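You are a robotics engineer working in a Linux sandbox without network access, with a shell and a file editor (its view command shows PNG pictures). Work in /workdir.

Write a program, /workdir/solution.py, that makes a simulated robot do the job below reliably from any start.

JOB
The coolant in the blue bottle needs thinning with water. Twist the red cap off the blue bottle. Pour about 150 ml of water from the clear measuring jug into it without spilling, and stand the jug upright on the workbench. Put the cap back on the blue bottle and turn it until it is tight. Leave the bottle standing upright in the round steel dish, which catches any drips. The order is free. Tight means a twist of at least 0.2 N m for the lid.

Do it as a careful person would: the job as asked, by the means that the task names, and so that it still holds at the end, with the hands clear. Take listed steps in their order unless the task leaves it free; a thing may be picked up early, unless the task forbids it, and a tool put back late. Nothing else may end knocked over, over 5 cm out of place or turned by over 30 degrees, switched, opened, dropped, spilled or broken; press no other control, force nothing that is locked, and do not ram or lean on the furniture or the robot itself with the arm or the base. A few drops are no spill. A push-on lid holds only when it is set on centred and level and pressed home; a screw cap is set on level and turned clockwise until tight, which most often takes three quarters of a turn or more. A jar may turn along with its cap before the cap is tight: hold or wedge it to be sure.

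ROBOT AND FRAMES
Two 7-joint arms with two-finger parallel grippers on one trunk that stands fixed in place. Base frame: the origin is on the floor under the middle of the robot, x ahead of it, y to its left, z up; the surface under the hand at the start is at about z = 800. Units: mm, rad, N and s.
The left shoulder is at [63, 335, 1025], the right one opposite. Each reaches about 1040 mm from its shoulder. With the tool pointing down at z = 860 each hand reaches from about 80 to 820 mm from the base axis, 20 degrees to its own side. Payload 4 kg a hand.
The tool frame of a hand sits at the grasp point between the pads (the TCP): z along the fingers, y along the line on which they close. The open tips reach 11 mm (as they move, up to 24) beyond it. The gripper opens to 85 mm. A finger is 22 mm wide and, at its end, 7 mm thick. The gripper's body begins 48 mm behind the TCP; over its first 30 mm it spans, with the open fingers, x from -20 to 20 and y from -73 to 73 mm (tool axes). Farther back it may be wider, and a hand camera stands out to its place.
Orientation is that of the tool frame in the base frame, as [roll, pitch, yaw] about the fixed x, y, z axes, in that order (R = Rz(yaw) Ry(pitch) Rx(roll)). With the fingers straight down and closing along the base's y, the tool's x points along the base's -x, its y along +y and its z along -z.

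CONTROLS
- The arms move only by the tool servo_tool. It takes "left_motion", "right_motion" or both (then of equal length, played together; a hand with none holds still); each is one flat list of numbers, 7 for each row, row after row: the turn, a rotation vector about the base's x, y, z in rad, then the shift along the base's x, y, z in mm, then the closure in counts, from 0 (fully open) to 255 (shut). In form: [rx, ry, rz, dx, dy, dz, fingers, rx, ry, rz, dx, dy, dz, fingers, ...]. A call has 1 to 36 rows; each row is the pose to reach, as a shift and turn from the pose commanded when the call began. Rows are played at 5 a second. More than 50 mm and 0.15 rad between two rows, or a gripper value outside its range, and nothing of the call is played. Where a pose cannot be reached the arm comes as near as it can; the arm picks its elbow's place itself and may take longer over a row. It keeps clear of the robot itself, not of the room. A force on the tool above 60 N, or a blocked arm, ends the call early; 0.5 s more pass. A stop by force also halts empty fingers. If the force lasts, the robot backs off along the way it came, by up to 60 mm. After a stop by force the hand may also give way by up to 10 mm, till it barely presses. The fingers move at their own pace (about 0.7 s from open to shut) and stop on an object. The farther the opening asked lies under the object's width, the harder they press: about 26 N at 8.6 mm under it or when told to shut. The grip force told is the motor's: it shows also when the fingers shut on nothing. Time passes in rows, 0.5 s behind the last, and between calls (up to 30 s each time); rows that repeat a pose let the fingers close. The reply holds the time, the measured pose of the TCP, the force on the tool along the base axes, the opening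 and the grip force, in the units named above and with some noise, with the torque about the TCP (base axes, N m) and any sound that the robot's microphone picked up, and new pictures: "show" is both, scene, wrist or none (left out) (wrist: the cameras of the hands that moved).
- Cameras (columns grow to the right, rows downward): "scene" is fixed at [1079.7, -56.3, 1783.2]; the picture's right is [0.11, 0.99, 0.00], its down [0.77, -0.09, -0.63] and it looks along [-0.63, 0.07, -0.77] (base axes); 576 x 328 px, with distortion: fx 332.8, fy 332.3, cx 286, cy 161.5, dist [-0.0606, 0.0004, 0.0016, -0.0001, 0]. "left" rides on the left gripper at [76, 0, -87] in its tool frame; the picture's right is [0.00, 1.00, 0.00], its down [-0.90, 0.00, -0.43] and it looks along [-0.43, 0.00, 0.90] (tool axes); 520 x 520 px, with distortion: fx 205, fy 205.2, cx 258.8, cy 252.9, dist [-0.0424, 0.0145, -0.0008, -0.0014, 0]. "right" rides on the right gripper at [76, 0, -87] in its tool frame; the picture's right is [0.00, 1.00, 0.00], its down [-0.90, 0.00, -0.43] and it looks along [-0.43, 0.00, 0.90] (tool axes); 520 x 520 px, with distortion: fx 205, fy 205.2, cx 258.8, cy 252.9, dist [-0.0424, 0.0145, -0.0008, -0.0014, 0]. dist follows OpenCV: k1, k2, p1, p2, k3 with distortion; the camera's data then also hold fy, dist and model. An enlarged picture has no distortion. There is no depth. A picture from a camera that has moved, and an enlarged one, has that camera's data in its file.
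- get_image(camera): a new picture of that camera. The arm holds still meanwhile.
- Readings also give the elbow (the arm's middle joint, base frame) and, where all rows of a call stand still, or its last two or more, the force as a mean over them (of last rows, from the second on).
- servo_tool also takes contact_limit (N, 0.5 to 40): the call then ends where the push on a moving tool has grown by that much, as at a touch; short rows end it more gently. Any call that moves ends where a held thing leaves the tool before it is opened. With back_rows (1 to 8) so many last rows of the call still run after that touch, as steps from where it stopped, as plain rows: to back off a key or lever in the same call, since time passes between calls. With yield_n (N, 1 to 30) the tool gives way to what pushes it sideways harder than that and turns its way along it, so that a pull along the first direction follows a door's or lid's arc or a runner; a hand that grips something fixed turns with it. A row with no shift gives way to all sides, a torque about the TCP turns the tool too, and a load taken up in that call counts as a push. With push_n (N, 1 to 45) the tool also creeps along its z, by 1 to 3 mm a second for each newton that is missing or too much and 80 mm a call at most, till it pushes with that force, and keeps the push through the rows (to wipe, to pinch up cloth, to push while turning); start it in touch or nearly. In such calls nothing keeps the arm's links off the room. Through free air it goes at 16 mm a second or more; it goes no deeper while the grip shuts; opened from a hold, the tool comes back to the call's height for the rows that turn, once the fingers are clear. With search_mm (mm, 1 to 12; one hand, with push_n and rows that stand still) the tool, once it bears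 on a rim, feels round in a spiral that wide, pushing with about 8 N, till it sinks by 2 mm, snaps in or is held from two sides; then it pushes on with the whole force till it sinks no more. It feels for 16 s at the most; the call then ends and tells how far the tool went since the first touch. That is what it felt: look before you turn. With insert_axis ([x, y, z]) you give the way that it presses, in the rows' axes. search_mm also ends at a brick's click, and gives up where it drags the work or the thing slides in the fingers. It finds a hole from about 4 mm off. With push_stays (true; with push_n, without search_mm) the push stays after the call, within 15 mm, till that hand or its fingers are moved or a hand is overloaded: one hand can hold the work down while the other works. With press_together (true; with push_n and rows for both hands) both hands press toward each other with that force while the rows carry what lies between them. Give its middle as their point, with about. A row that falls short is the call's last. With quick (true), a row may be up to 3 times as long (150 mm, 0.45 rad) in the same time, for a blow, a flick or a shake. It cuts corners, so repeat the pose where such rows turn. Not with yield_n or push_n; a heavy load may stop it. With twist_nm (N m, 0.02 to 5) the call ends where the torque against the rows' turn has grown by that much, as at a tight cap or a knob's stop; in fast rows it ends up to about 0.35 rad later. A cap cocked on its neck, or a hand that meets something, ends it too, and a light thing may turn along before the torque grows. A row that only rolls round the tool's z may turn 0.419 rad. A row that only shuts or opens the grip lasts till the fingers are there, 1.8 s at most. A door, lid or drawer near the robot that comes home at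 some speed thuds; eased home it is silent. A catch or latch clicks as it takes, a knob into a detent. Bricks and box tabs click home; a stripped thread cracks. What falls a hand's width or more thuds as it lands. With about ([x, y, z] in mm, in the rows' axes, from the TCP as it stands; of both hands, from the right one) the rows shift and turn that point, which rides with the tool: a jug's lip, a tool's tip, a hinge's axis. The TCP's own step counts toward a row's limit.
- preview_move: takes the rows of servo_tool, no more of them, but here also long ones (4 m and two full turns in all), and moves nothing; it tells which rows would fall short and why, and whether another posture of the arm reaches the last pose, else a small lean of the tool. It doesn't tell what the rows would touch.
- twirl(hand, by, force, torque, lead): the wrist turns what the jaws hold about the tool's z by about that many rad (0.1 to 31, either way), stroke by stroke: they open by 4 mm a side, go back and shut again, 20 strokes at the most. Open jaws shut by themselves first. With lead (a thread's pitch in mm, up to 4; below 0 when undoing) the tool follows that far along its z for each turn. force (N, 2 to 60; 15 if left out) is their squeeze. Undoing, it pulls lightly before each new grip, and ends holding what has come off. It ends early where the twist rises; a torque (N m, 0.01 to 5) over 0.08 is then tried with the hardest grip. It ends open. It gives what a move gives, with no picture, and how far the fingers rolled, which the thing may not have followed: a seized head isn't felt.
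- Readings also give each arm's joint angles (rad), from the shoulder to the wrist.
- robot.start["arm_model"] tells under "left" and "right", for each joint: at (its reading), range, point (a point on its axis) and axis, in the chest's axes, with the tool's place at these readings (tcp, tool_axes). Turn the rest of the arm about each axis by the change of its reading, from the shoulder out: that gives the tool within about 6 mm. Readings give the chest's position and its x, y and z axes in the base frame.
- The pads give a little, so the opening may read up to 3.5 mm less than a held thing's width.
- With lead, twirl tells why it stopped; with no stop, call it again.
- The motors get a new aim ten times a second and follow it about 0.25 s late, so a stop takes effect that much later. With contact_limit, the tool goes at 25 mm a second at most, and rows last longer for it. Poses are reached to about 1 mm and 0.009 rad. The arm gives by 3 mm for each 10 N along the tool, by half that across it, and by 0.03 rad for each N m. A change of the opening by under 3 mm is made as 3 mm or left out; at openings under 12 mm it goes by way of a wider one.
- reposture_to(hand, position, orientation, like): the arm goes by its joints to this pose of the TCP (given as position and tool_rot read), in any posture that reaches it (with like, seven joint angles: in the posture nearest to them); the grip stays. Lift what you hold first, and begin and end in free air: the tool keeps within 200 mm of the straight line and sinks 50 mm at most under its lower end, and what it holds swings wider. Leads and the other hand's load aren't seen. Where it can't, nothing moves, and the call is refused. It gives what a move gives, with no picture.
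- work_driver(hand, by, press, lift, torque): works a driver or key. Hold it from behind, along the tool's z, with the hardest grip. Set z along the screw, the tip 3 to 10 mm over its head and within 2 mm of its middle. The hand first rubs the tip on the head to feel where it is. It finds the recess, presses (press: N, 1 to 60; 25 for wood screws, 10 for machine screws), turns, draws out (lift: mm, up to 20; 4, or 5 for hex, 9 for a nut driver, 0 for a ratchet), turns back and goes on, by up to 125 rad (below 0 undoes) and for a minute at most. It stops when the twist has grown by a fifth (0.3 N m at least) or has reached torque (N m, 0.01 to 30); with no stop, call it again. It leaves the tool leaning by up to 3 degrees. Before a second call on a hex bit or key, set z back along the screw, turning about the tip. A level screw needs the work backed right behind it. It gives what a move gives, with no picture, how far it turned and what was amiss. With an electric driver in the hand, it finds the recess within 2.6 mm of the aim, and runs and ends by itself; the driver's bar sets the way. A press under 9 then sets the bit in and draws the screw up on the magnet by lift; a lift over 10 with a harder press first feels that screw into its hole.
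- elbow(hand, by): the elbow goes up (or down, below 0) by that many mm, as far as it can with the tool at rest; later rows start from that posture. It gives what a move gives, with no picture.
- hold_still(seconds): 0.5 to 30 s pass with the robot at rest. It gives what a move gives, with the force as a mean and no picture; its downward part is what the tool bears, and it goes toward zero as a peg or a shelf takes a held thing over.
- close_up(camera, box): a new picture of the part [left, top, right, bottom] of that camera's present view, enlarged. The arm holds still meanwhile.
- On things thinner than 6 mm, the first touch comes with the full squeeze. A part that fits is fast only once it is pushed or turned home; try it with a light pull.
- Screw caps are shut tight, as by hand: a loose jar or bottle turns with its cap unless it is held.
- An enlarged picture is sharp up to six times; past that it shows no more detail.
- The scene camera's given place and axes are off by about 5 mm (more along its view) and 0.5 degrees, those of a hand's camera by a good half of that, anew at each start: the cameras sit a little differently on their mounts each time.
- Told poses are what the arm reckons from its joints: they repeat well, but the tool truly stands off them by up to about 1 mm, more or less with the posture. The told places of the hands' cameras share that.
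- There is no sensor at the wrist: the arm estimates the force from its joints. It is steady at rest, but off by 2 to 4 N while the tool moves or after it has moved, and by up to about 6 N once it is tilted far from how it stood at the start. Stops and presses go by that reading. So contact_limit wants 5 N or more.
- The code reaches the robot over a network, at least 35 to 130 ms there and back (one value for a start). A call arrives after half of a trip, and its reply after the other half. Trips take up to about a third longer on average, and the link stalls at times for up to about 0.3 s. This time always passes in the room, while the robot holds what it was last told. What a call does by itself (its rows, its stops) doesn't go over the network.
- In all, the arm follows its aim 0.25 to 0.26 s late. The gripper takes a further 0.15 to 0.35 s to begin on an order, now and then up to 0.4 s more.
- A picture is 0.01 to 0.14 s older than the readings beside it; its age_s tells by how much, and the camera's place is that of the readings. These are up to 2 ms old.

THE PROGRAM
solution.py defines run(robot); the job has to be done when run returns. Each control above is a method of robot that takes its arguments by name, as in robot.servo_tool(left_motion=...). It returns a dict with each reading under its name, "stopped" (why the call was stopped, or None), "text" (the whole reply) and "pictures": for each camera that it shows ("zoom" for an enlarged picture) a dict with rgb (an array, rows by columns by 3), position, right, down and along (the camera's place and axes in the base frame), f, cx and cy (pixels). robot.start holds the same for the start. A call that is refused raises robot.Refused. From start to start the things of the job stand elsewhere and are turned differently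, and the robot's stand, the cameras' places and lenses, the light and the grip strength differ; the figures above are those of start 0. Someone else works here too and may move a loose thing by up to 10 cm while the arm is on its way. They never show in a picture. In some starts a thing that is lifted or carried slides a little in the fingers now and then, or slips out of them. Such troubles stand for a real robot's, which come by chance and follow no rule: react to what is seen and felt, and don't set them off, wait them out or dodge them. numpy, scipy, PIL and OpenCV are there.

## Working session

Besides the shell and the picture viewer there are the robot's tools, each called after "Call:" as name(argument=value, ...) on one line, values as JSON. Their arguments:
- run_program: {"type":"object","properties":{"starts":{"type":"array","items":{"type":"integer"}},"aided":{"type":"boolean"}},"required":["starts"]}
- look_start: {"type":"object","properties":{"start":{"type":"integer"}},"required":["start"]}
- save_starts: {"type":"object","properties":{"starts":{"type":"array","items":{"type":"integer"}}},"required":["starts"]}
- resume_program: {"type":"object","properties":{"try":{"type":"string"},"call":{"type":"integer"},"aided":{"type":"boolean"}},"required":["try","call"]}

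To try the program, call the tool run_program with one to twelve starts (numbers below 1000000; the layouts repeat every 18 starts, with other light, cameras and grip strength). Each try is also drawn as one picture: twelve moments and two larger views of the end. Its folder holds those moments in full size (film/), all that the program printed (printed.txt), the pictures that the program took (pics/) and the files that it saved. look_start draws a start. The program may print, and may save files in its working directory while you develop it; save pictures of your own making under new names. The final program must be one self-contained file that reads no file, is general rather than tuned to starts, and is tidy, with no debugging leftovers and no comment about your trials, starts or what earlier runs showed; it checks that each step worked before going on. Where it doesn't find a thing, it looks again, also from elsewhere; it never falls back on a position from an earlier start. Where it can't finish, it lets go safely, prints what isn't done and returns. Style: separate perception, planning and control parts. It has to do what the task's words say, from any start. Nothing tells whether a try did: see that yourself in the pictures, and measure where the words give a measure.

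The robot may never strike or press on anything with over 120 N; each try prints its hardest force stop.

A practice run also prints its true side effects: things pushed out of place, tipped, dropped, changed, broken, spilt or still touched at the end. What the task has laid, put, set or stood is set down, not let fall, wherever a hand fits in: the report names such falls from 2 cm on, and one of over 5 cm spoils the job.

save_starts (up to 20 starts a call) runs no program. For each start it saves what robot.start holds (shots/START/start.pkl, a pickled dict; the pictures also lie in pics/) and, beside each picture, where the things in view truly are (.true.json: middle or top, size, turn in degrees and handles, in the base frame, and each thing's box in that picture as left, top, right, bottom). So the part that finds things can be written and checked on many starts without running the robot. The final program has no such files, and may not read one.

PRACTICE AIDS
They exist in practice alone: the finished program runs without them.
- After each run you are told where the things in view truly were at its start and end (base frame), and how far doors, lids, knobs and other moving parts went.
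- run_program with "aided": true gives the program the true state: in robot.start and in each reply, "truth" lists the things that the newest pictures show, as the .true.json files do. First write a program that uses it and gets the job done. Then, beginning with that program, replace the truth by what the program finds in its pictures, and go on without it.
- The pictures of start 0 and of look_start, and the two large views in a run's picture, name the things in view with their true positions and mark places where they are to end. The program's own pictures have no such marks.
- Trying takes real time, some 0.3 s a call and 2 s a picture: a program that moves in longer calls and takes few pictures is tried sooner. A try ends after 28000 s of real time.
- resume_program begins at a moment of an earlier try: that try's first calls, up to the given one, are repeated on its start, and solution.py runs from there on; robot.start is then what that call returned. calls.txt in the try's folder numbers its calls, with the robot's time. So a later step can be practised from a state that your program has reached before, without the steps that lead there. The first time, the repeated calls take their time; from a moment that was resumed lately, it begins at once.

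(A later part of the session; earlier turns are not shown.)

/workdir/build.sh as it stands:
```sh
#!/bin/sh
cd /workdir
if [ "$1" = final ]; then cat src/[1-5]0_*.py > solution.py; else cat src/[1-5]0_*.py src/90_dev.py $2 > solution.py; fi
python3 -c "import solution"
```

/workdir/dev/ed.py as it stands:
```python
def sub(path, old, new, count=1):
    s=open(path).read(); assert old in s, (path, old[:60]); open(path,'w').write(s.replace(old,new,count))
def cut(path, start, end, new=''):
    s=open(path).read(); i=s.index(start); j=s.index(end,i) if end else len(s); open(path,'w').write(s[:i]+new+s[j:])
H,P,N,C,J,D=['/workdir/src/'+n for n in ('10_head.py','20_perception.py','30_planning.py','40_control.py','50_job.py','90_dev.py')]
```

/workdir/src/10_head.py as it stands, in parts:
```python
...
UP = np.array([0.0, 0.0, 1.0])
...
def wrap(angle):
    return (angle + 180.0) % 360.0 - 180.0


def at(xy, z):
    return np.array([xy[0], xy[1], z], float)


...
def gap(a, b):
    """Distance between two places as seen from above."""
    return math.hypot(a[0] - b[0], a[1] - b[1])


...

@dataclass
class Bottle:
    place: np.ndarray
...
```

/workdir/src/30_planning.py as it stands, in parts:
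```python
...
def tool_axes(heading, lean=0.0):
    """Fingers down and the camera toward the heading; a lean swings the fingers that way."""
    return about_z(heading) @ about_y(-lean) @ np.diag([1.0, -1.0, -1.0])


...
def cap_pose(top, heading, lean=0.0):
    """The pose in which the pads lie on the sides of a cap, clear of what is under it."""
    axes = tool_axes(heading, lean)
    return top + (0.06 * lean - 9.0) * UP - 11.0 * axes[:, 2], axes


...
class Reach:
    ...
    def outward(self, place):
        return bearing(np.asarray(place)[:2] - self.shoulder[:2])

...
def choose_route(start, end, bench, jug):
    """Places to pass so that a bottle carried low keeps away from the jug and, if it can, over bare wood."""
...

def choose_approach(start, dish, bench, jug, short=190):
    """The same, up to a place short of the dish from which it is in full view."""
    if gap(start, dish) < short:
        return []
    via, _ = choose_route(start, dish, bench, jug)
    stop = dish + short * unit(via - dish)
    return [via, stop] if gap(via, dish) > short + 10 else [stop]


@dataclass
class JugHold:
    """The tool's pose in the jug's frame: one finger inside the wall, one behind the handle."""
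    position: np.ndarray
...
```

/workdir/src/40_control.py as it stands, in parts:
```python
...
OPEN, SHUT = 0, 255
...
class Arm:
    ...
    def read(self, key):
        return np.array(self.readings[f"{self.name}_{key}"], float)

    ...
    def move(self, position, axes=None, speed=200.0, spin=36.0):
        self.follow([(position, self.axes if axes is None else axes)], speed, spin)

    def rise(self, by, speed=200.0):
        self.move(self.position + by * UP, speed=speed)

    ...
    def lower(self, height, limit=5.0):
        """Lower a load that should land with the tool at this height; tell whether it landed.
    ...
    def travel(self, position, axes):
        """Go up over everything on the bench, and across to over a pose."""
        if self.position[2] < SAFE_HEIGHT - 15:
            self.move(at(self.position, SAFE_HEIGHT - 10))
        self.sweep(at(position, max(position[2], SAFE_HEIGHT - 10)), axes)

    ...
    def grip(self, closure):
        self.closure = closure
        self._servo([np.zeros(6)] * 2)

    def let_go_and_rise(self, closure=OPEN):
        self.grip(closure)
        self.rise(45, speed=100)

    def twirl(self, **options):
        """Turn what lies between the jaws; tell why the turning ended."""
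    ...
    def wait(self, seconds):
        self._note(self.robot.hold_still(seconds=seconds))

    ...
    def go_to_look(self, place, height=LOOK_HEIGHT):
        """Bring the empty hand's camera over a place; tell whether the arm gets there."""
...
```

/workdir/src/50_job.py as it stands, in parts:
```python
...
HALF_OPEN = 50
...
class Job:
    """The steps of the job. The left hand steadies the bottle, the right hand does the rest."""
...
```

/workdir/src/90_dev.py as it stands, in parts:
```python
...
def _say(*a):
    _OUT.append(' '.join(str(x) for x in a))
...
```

```bash
cd /workdir && cut -c1-330 runs/031_start136/log.txt; sed -n '/locate_dish/,$p' runs/031_start145/log.txt | cut -c1-300; tail -14 runs/031_start145/calls.txt
```

```text
[6 t23] locate_jug  err [ 1.2 -1.9] -0.2 s0.98 ([447.0, -437.0, 872.0], -16.0, 0)
[9 t28] locate_bottle  err [ 2.7 -0.4] 0.5 ([383.0, -97.0, 911.0], -73.0, 0)
[14 t32] locate_bottle  err [ 3. -1.] 1.0 ([383.0, -97.0, 911.0], -73.0, 0)
[20 t40] take_bottle True err [1.9 1. ] 1.0 ([384.0, -98.0, 912.0], -73.0, 1)
  [23 t45] servo_tool move<carry_bottle<bring_bottle | stopped in row 5 (right hand): the held thing left the tool; the commanded pose is now the measured one ['heard: thud'] R [478.5, 17.0, 1061.1] 1.6
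  MOVED [24 t47] lid [706.  18. 854.] [707.   5. 855.] 83 hand [ 478.4   17.1 1061.2] grip<let_go_and_rise<set_down
cpu 2.4
[144 t365] locate_dish  err [-0.  0.]
[147 t369] locate_bottle  err [-0.3  0.3] 0.0 ([487.0, 30.0, 911.0], 83.0, 0)
[153 t378] take_bottle True err [-0.5  0.7] 0.0 ([487.0, 30.0, 911.0], 83.0, 0)
  SLIDE [155 t385] coolant bottle [-18.7   1.3 -12.3] 13 39.2 move<carry_bottle<carry_to_dish
  [157 t387] servo_tool move<carry_bottle<carry_to_dish |  ['right hand out of reach, approached as far as the arm can: row 3 (row 3: joint 4 at its end (1 is at the shoulder); short by 7.0 mm and 0.0 rad)'] R [788.1, -34.1, 1068.0] 39.2
  [158 t388] servo_tool feel<lower<set_down | touch  R [786.6, -34.0, 1060.0] 39.6
  [159 t390] servo_tool feel<lower<set_down | touch  R [787.0, -33.8, 1054.6] 39.6
  [160 t391] servo_tool feel<lower<set_down | touch  R [786.8, -33.8, 1048.8] 39.6
  SLIDE [160 t391] coolant bottle [-3.7  0.3 -2.4] 15 39.6 feel<lower<set_down
  [161 t392] servo_tool feel<lower<set_down | touch  R [786.8, -34.0, 1048.2] 39.6
  [163 t396] servo_tool move<rise<let_go_and_rise |  ['right hand out of reach, approached as far as the arm can: row 3 (row 3: joint 4 at its end (1 is at the shoulder); short by 16.0 mm and 0.0 rad)'] R [788.0, -33.0, 1076.6] 85.1
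cpu 15.9
151 373.9 s servo_tool
152 375.9 s servo_tool
153 378.1 s servo_tool
154 380.0 s servo_tool
155 384.8 s servo_tool
156 384.9 s close_up
157 386.7 s servo_tool
158 388.3 s servo_tool
159 389.8 s servo_tool
160 391.3 s servo_tool
161 392.5 s servo_tool
162 394.1 s servo_tool
163 395.6 s servo_tool
164 396.6 s servo_tool
```

View /workdir/runs/031_start136/film.png

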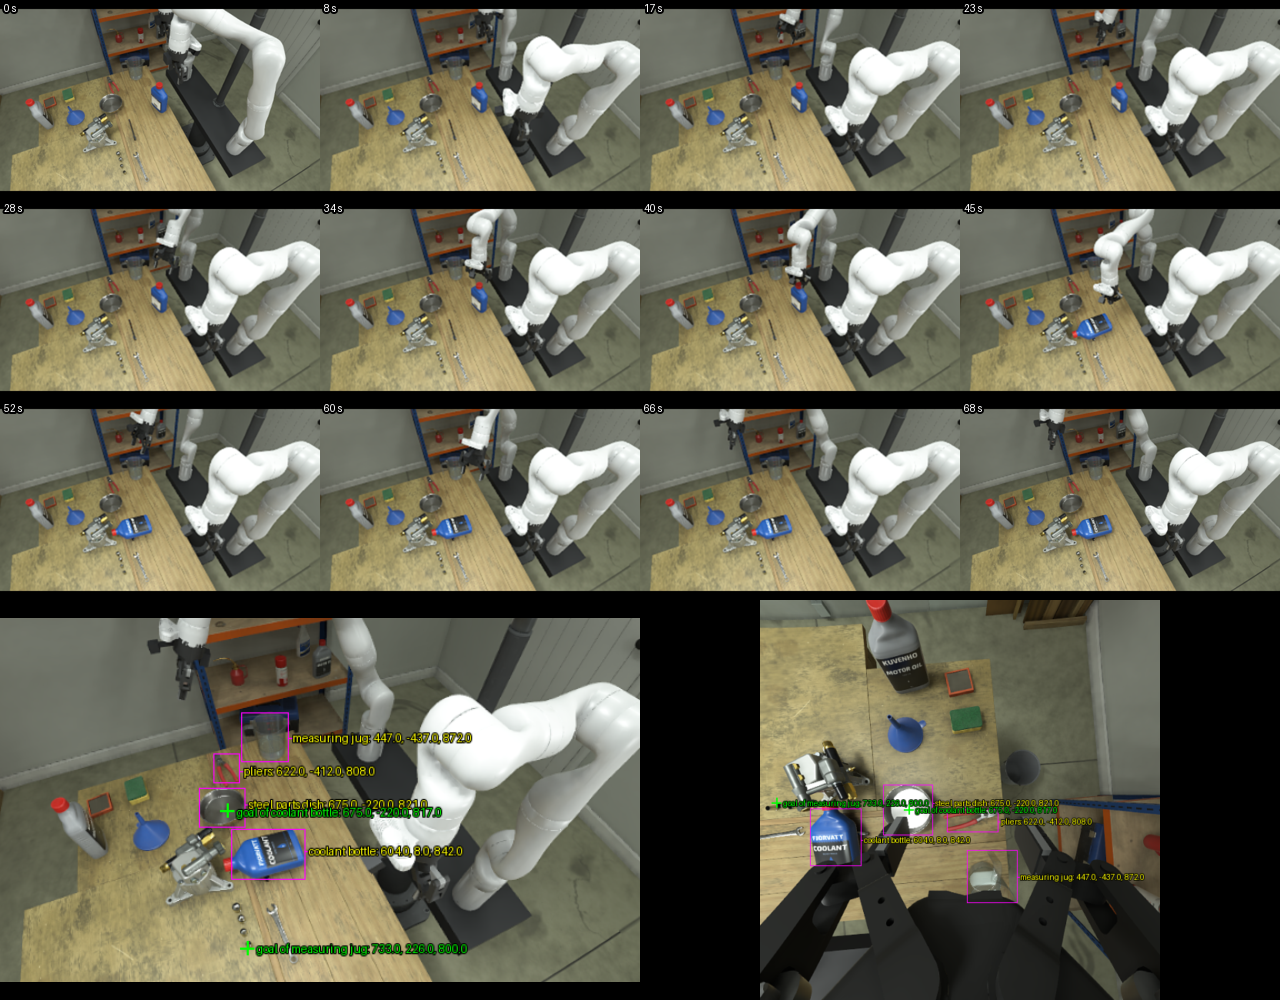

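```bash
cd /workdir/dev && python3 - <<'E'
from ed import *
cut(N, 'def choose_approach(', '@dataclass\nclass JugHold', '''def choose_approach(start, dish, bench, jug, short=190):
    """The same, up to a place short of the dish from which it is in full view."""
    route = []
    for place in choose_route(start, dish, bench, jug):
        line = np.linspace(start, place, 100)
        near = np.linalg.norm(line - dish, axis=1) < short
        if near.any():
            return route + [line[near.argmax()]] if near.argmax() else route
        route.append(start := place)


''')
sub(C, '''        self.grip(closure)
        self.rise(45, speed=100)
''', '''        self.grip(closure)
        with suppress(FellShort):
            self.rise(45, speed=100)
''')
E
cd .. && cat > dev/exp16.py <<'E'

SETS = [(18, 80), (24, 30), (18, 30), (12, 30)]
def _run(robot):
    job = Job(robot); R = job.right; K = job.lookout
    job.left.travel(job.left.reach.shoulder + [340, 0, 180], tool_axes(0))
    rng = np.random.default_rng(int(robot.start['pictures']['right']['rgb'].sum()) % 9973)
    def true():
        B = _T['coolant bottle']; return np.array(B['centre']), B['yaw'], B['tilt']
    R.go_to_look(true()[0])
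    for k in range(30):
        c, yaw, tilt = true()
        if tilt > 5: _say('RES toppled'); return
        H, v = SETS[rng.integers(len(SETS))]
        goal = np.array([490., 170.]) if c[1] < 90 else np.array([490., 10.])
        heading = R.reach.outward(c) + rng.uniform(-60, 60)
        top = at(c, 1026)
        R.closure = HALF_OPEN
        R.travel(*cap_pose(top + 45 * UP, heading)); R.move(*cap_pose(top, heading), speed=100); R.grip(SHUT)
        out = ''
        try:
            R.move(*cap_pose(top + H * UP, heading), speed=30)
            R.move(*cap_pose(at(goal, 1026 + H), heading), speed=v)
            turn = np.clip(wrap(2 * (0 - yaw)) / 2, -30, 30)
            if abs(turn) > 15: R.move(*cap_pose(at(goal, 1026 + H), heading + turn), spin=30)
        except Interrupted as e:
            out = 'OUT'
        c1, yaw1, t1 = true(); p = R.position; f = R.read('contact_force')[2]; w = R.read('opening')
        tilts = [t1]
        if out:
            for _ in range(2): R.wait(0.5); tilts.append(true()[2])
        else: R.lower(1028)
        R.let_go_and_rise(HALF_OPEN)
        c2, yaw2, t2 = true()
        _say('RES', H, v, out or 'held', 'clear', c1[2] - 911, 'tilts', tilts, t2, 'off', (c2 - p)[:2].round(), 'went', round(gap(p, c)), 'yaw', yaw, 'close', round(wrap(2 * (heading + 90 - yaw)) / 2), 'f', f, 'w', w)
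E
./build.sh dev dev/exp16.py
```

```text
(no output)
```

Call:
run_program(starts=[127,129,133,136,141,147,148,130], aided=true)

```text
start 127: the program ran to its end; ended at 38 s after 13 calls; force stops 0; side effects: none; picture: runs/032_start127/film.png
truly, at the start (base frame, mm): coolant bottle middle [576.0, 27.0, 911.0], turned 130.0 degrees; measuring jug middle [542.0, -211.0, 872.0], turned 159.0 degrees; workbench top [833.0, 226.0, 800.0], turned -90.0 degrees; steel parts dish middle [775.0, -220.0, 821.0], turned -90.0 degrees; lid middle [576.0, 27.0, 1015.0], turned 130.0 degrees
truly, at the end (base frame, mm): coolant bottle middle [489.0, 170.0, 911.0], turned 160.0 degrees; measuring jug middle [542.0, -211.0, 872.0], turned 159.0 degrees; workbench top [833.0, 226.0, 800.0], turned -90.0 degrees; steel parts dish middle [775.0, -220.0, 821.0], turned -90.0 degrees; lid middle [489.0, 170.0, 1015.0], turned 160.0 degrees; spanner middle [725.0, 230.0, 804.0], turned -86.0 degrees; extension bar middle [702.0, 0.0, 807.0], turned 2.0 degrees; new pump inlet nut middle [811.0, -7.0, 937.0], turned to -0.0 degrees (shut 0.0, open 360.0); socket middle [815.0, 158.0, 813.0], turned -75.0 degrees; socket middle [819.0, 194.0, 813.0], turned -95.0 degrees; socket middle [815.0, 230.0, 813.0], turned -115.0 degrees; socket middle [819.0, 122.0, 813.0], turned -55.0 degrees
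truly, parts that move: new pump inlet nut turns from 0 (shut) to 360 (open) degrees: -0 at the start, -0 to -0 on the way, -0 at the end
^^^^^^^^^^^^^^^^^^^^^^^^^^^^^^^^^^^^^^^^^^^
  File "solution.py", line 993, in follow
    stopped = self._play(poses, speed, spin)
  File "solution.py", line 988, in _play
    raise FellShort(f"the {self.name} hand fell short of its pose")
<run_path>.FellShort: the right hand fell short of its pose

start 129: the program ran to its end; ended at 76 s after 33 calls; force stops 0; side effects: none; picture: runs/032_start129/film.png
truly, at the start (base frame, mm): coolant bottle middle [547.0, 105.0, 911.0], turned -59.0 degrees; measuring jug middle [575.0, -285.0, 872.0], turned 124.0 degrees; workbench top [833.0, 326.0, 800.0], turned -90.0 degrees; steel parts dish middle [775.0, -120.0, 821.0], turned -90.0 degrees; lid middle [547.0, 105.0, 1015.0], turned -59.0 degrees
truly, at the end (base frame, mm): coolant bottle middle [490.0, 170.0, 911.0], turned -31.0 degrees; measuring jug middle [575.0, -285.0, 872.0], turned 124.0 degrees; workbench top [833.0, 326.0, 800.0], turned -90.0 degrees; steel parts dish middle [775.0, -120.0, 821.0], turned -90.0 degrees; lid middle [490.0, 170.0, 1015.0], turned -31.0 degrees; extension bar middle [702.0, 100.0, 807.0], turned 2.0 degrees; new pump inlet nut middle [811.0, 93.0, 937.0], turned to -0.0 degrees (shut 0.0, open 360.0); spanner middle [725.0, 330.0, 804.0], turned -86.0 degrees; socket middle [819.0, 222.0, 813.0], turned -55.0 degrees; socket middle [815.0, 258.0, 813.0], turned -75.0 degrees; socket middle [819.0, 294.0, 813.0], turned -95.0 degrees; socket middle [815.0, 330.0, 813.0], turned -115.0 degrees
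truly, parts that move: new pump inlet nut turns from 0 (shut) to 360 (open) degrees: -0 at the start, -0 to -0 on the way, -0 at the end
^^^^^^^^^^^^^^^^^^^^^^^^^^^^^^^^^^^^^^^^^^^
  File "solution.py", line 993, in follow
    stopped = self._play(poses, speed, spin)
  File "solution.py", line 988, in _play
    raise FellShort(f"the {self.name} hand fell short of its pose")
<run_path>.FellShort: the right hand fell short of its pose

start 133: the program ran to its end; ended at 42 s after 14 calls; force stops 0; side effects: none; picture: runs/032_start133/film.png
truly, at the start (base frame, mm): coolant bottle middle [387.0, -112.0, 911.0], turned -40.0 degrees; measuring jug middle [416.0, -331.0, 872.0], turned -173.0 degrees; workbench top [733.0, 326.0, 800.0], turned -90.0 degrees; steel parts dish middle [675.0, -120.0, 821.0], turned -90.0 degrees; lid middle [387.0, -112.0, 1015.0], turned -40.0 degrees
truly, at the end (base frame, mm): coolant bottle middle [488.0, 170.0, 911.0], turned -10.0 degrees; measuring jug middle [416.0, -331.0, 872.0], turned -173.0 degrees; workbench top [733.0, 326.0, 800.0], turned -90.0 degrees; steel parts dish middle [675.0, -120.0, 821.0], turned -90.0 degrees; lid middle [488.0, 170.0, 1015.0], turned -10.0 degrees; new pump inlet nut middle [711.0, 93.0, 937.0], turned to -0.0 degrees (shut 0.0, open 360.0); extension bar middle [602.0, 100.0, 807.0], turned 2.0 degrees; spanner middle [625.0, 330.0, 804.0], turned -86.0 degrees; socket middle [719.0, 222.0, 813.0], turned -55.0 degrees; socket middle [715.0, 258.0, 813.0], turned -75.0 degrees; socket middle [719.0, 294.0, 813.0], turned -95.0 degrees; new pump middle [800.0, 100.0, 876.0], turned 110.0 degrees; socket middle [715.0, 330.0, 813.0], turned -115.0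 degrees
truly, parts that move: new pump inlet nut turns from 0 (shut) to 360 (open) degrees: -0 at the start, -0 to -0 on the way, -0 at the end
^^^^^^^^^^^^^^^^^^^^^^^^^^^^^^^^^^^^^^^^^^^
  File "solution.py", line 993, in follow
    stopped = self._play(poses, speed, spin)
  File "solution.py", line 988, in _play
    raise FellShort(f"the {self.name} hand fell short of its pose")
<run_path>.FellShort: the right hand fell short of its pose

start 136: the program ran to its end; ended at 50 s after 14 calls; force stops 0; side effects: none; picture: runs/032_start136/film.png
truly, at the start (base frame, mm): coolant bottle middle [383.0, -97.0, 911.0], turned -73.0 degrees; measuring jug middle [447.0, -437.0, 872.0], turned -16.0 degrees; workbench top [733.0, 226.0, 800.0], turned -90.0 degrees; steel parts dish middle [675.0, -220.0, 821.0], turned -90.0 degrees; lid middle [383.0, -97.0, 1015.0], turned -73.0 degrees
truly, at the end (base frame, mm): coolant bottle middle [491.0, 170.0, 911.0], turned -43.0 degrees; measuring jug middle [447.0, -437.0, 872.0], turned -16.0 degrees; workbench top [733.0, 226.0, 800.0], turned -90.0 degrees; steel parts dish middle [675.0, -220.0, 821.0], turned -90.0 degrees; lid middle [491.0, 170.0, 1015.0], turned -43.0 degrees; spanner middle [625.0, 230.0, 804.0], turned -86.0 degrees; new pump inlet nut middle [711.0, -7.0, 937.0], turned to -0.0 degrees (shut 0.0, open 360.0); extension bar middle [602.0, 0.0, 807.0], turned 2.0 degrees; socket middle [715.0, 158.0, 813.0], turned -75.0 degrees; socket middle [719.0, 194.0, 813.0], turned -95.0 degrees; socket middle [715.0, 230.0, 813.0], turned -115.0 degrees; socket middle [719.0, 122.0, 813.0], turned -55.0 degrees; new pump middle [800.0, 0.0, 876.0], turned 110.0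 degrees
truly, parts that move: new pump inlet nut turns from 0 (shut) to 360 (open) degrees: -0 at the start, -0 to -0 on the way, -0 at the end; right washer wheel turns from 0 (shut) to 360 (open) degrees: 0 at the start, 0 to 0 on the way, 0 at the end
^^^^^^^^^^^^^^^^^^^^^^^^^^^^^^^^^^^^^^^^^^^
  File "solution.py", line 993, in follow
    stopped = self._play(poses, speed, spin)
  File "solution.py", line 988, in _play
    raise FellShort(f"the {self.name} hand fell short of its pose")
<run_path>.FellShort: the right hand fell short of its pose

start 141: the program ran to its end; ended at 44 s after 14 calls; force stops 0; side effects: none; picture: runs/032_start141/film.png
truly, at the start (base frame, mm): coolant bottle middle [449.0, -168.0, 911.0], turned -37.0 degrees; measuring jug middle [472.0, -364.0, 872.0], turned 53.0 degrees; workbench top [732.0, 277.0, 800.0], turned -90.0 degrees; steel parts dish middle [701.0, -160.0, 821.0], turned 177.0 degrees; lid middle [449.0, -168.0, 1015.0], turned -38.0 degrees
truly, at the end (base frame, mm): coolant bottle middle [492.0, 171.0, 911.0], turned -8.0 degrees; measuring jug middle [472.0, -364.0, 872.0], turned 53.0 degrees; workbench top [732.0, 277.0, 800.0], turned -90.0 degrees; steel parts dish middle [701.0, -160.0, 821.0], turned 177.0 degrees; lid middle [492.0, 171.0, 1015.0], turned -8.0 degrees; new pump inlet nut middle [711.0, 43.0, 937.0], turned to -0.0 degrees (shut 0.0, open 360.0); extension bar middle [602.0, 50.0, 807.0], turned 2.0 degrees; spanner middle [625.0, 280.0, 804.0], turned -86.0 degrees; socket middle [715.0, 208.0, 813.0], turned -75.0 degrees; socket middle [719.0, 172.0, 813.0], turned -55.0 degrees; socket middle [719.0, 244.0, 813.0], turned -95.0 degrees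; socket middle [715.0, 280.0, 813.0], turned -115.0 degrees; new pump middle [800.0, 50.0, 876.0], turned 110.0 degrees
truly, parts that move: new pump inlet nut turns from 0 (shut) to 360 (open) degrees: -0 at the start, -0 to -0 on the way, -0 at the end
^^^^^^^^^^^^^^^^^^^^^^^^^^^^^^^^^^^^^^^^^^^
  File "solution.py", line 993, in follow
    stopped = self._play(poses, speed, spin)
  File "solution.py", line 988, in _play
    raise FellShort(f"the {self.name} hand fell short of its pose")
<run_path>.FellShort: the right hand fell short of its pose

start 147: the program ran to its end; ended at 58 s after 22 calls; force stops 0; side effects: none; picture: runs/032_start147/film.png
truly, at the start (base frame, mm): coolant bottle middle [547.0, 105.0, 911.0], turned -59.0 degrees; measuring jug middle [575.0, -285.0, 872.0], turned 124.0 degrees; workbench top [833.0, 326.0, 800.0], turned -90.0 degrees; steel parts dish middle [775.0, -120.0, 821.0], turned -90.0 degrees; lid middle [547.0, 105.0, 1015.0], turned -59.0 degrees
truly, at the end (base frame, mm): coolant bottle middle [490.0, 171.0, 911.0], turned 0.0 degrees; measuring jug middle [575.0, -285.0, 872.0], turned 124.0 degrees; workbench top [833.0, 326.0, 800.0], turned -90.0 degrees; steel parts dish middle [775.0, -120.0, 821.0], turned -90.0 degrees; lid middle [490.0, 171.0, 1015.0], turned 0.0 degrees; extension bar middle [702.0, 100.0, 807.0], turned 2.0 degrees; new pump inlet nut middle [811.0, 93.0, 937.0], turned to -0.0 degrees (shut 0.0, open 360.0); spanner middle [725.0, 330.0, 804.0], turned -86.0 degrees; socket middle [819.0, 222.0, 813.0], turned -55.0 degrees; socket middle [815.0, 258.0, 813.0], turned -75.0 degrees; socket middle [819.0, 294.0, 813.0], turned -95.0 degrees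; socket middle [815.0, 330.0, 813.0], turned -115.0 degrees
truly, parts that move: new pump inlet nut turns from 0 (shut) to 360 (open) degrees: -0 at the start, -0 to -0 on the way, -0 at the end
^^^^^^^^^^^^^^^^^^^^^^^^^^^^^^^^^^^^^^^^^^^
  File "solution.py", line 993, in follow
    stopped = self._play(poses, speed, spin)
  File "solution.py", line 988, in _play
    raise FellShort(f"the {self.name} hand fell short of its pose")
<run_path>.FellShort: the right hand fell short of its pose

start 148: the program ran to its end; ended at 47 s after 16 calls; force stops 0; side effects: none; picture: runs/032_start148/film.png
truly, at the start (base frame, mm): coolant bottle middle [543.0, -156.0, 911.0], turned 24.0 degrees; measuring jug middle [567.0, -311.0, 872.0], turned -180.0 degrees; workbench top [833.0, 276.0, 800.0], turned -90.0 degrees; steel parts dish middle [807.0, -175.0, 821.0], turned -170.0 degrees; lid middle [543.0, -156.0, 1015.0], turned 24.0 degrees
truly, at the end (base frame, mm): coolant bottle middle [490.0, 170.0, 911.0], turned 0.0 degrees; measuring jug middle [567.0, -311.0, 872.0], turned -180.0 degrees; workbench top [833.0, 276.0, 800.0], turned -90.0 degrees; steel parts dish middle [807.0, -175.0, 821.0], turned -170.0 degrees; lid middle [490.0, 170.0, 1015.0], turned 0.0 degrees; extension bar middle [702.0, 50.0, 807.0], turned 2.0 degrees; new pump inlet nut middle [811.0, 43.0, 937.0], turned to -0.0 degrees (shut 0.0, open 360.0); spanner middle [725.0, 280.0, 804.0], turned -86.0 degrees; socket middle [815.0, 208.0, 813.0], turned -75.0 degrees; socket middle [819.0, 172.0, 813.0], turned -55.0 degrees; socket middle [819.0, 244.0, 813.0], turned -95.0 degrees; socket middle [815.0, 280.0, 813.0], turned -115.0 degrees
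truly, parts that move: new pump inlet nut turns from 0 (shut) to 360 (open) degrees: -0 at the start, -0 to -0 on the way, -0 at the end
^^^^^^^^^^^^^^^^^^^^^^^^^^^^^^^^^^^^^^^^^^^
  File "solution.py", line 993, in follow
    stopped = self._play(poses, speed, spin)
  File "solution.py", line 988, in _play
    raise FellShort(f"the {self.name} hand fell short of its pose")
<run_path>.FellShort: the right hand fell short of its pose

start 130: the program ran to its end; ended at 49 s after 15 calls; force stops 0; side effects: none; picture: runs/032_start130/film.png
truly, at the start (base frame, mm): coolant bottle middle [543.0, -156.0, 911.0], turned 24.0 degrees; measuring jug middle [567.0, -311.0, 872.0], turned -180.0 degrees; workbench top [833.0, 276.0, 800.0], turned -90.0 degrees; steel parts dish middle [807.0, -175.0, 821.0], turned -170.0 degrees; lid middle [543.0, -156.0, 1015.0], turned 24.0 degrees
truly, at the end (base frame, mm): coolant bottle middle [491.0, 168.0, 911.0], turned 1.0 degrees; measuring jug middle [567.0, -311.0, 872.0], turned -180.0 degrees; workbench top [833.0, 276.0, 800.0], turned -90.0 degrees; steel parts dish middle [807.0, -175.0, 821.0], turned -170.0 degrees; lid middle [491.0, 168.0, 1015.0], turned 1.0 degrees; extension bar middle [702.0, 50.0, 807.0], turned 2.0 degrees; spanner middle [725.0, 280.0, 804.0], turned -86.0 degrees; new pump inlet nut middle [811.0, 43.0, 937.0], turned to -0.0 degrees (shut 0.0, open 360.0); socket middle [815.0, 208.0, 813.0], turned -75.0 degrees; socket middle [819.0, 172.0, 813.0], turned -55.0 degrees; socket middle [819.0, 244.0, 813.0], turned -95.0 degrees; socket middle [815.0, 280.0, 813.0], turned -115.0 degrees
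truly, parts that move: new pump inlet nut turns from 0 (shut) to 360 (open) degrees: -0 at the start, -0 to -0 on the way, -0 at the end
^^^^^^^^^^^^^^^^^^^^^^^^^^^^^^^^^^^^^^^^^^^
  File "solution.py", line 993, in follow
    stopped = self._play(poses, speed, spin)
  File "solution.py", line 988, in _play
    raise FellShort(f"the {self.name} hand fell short of its pose")
<run_path>.FellShort: the right hand fell short of its pose
```

```bash
cd /workdir; for d in runs/032_*; do echo == $d $(grep -c RES $d/log.txt); grep -E "RES|Error" $d/log.txt | awk '$4!="held" || $6<$2-4 || $8!~/\[[012]\]/' | cut -c1-170; done
```

```text
== runs/032_start127 1
== runs/032_start129 3
RES 24 30 OUT clear 0.0 tilts [0, 0, 0] 0 off [  1. -14.] went 58 yaw -29.0 close -53 f 0.6 w 0.0
RES 18 30 OUT clear 17.0 tilts [0, 0, 0] 0 off [1. 0.] went 115 yaw -31.0 close 37 f -3.7 w 39.4
== runs/032_start130 1
== runs/032_start133 1
== runs/032_start136 1
== runs/032_start141 1
== runs/032_start147 2
== runs/032_start148 1
```

```bash
cd /workdir && ls && ls src dev && wc -l src/* && cat build.sh && cat dev/exp16.py
```

```text
build.sh
dev
pics
runs
shots
solution.py
src
src_bak1
start0
v
dev:
base.py
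base2.py
brief.sh
ed.py
exp1.py
exp10.py
exp11.py
exp12.py
exp13.py
exp14.py
exp15.py
exp16.py
exp2.py
exp3.py
exp4.py
exp5.py
exp6.py
exp7.py
exp8.py
exp9.py
griptest.py
joints.py
kin.py
mont.py
side.py
side2.py
side3.py
t1.py
t10.py
t11.py
t12.py
t13.py
t14.py
t15.py
t16.py
t17.py
t18.py
t19.py
t2.py
t20.py
t21.py
t22.py
t23.py
t24.py
t25.py
t3.py
t30.py
t31.py
t32.py
t33.py
t34.py
t4.py
t5.py
t6.py
t7.py
t8.py
t9.py

src:
10_head.py
20_perception.py
30_planning.py
40_control.py
50_job.py
90_dev.py
  151 src/10_head.py
  475 src/20_perception.py
  290 src/30_planning.py
  181 src/40_control.py
  563 src/50_job.py
  103 src/90_dev.py
 1763 total
#!/bin/sh
cd /workdir
if [ "$1" = final ]; then cat src/[1-5]0_*.py > solution.py; else cat src/[1-5]0_*.py src/90_dev.py $2 > solution.py; fi
python3 -c "import solution"

SETS = [(18, 80), (24, 30), (18, 30), (12, 30)]
def _run(robot):
    job = Job(robot); R = job.right; K = job.lookout
    job.left.travel(job.left.reach.shoulder + [340, 0, 180], tool_axes(0))
    rng = np.random.default_rng(int(robot.start['pictures']['right']['rgb'].sum()) % 9973)
    def true():
        B = _T['coolant bottle']; return np.array(B['centre']), B['yaw'], B['tilt']
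    R.go_to_look(true()[0])
    for k in range(30):
        c, yaw, tilt = true()
        if tilt > 5: _say('RES toppled'); return
        H, v = SETS[rng.integers(len(SETS))]
        goal = np.array([490., 170.]) if c[1] < 90 else np.array([490., 10.])
        heading = R.reach.outward(c) + rng.uniform(-60, 60)
        top = at(c, 1026)
        R.closure = HALF_OPEN
        R.travel(*cap_pose(top + 45 * UP, heading)); R.move(*cap_pose(top, heading), speed=100); R.grip(SHUT)
        out = ''
        try:
            R.move(*cap_pose(top + H * UP, heading), speed=30)
            R.move(*cap_pose(at(goal, 1026 + H), heading), speed=v)
            turn = np.clip(wrap(2 * (0 - yaw)) / 2, -30, 30)
            if abs(turn) > 15: R.move(*cap_pose(at(goal, 1026 + H), heading + turn), spin=30)
        except Interrupted as e:
            out = 'OUT'
        c1, yaw1, t1 = true(); p = R.position; f = R.read('contact_force')[2]; w = R.read('opening')
        tilts = [t1]
        if out:
            for _ in range(2): R.wait(0.5); tilts.append(true()[2])
        else: R.lower(1028)
        R.let_go_and_rise(HALF_OPEN)
        c2, yaw2, t2 = true()
        _say('RES', H, v, out or 'held', 'clear', c1[2] - 911, 'tilts', tilts, t2, 'off', (c2 - p)[:2].round(), 'went', round(gap(p, c)), 'yaw', yaw, 'close', round(wrap(2 * (heading + 90 - yaw)) / 2), 'f', f, 'w', w)
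```

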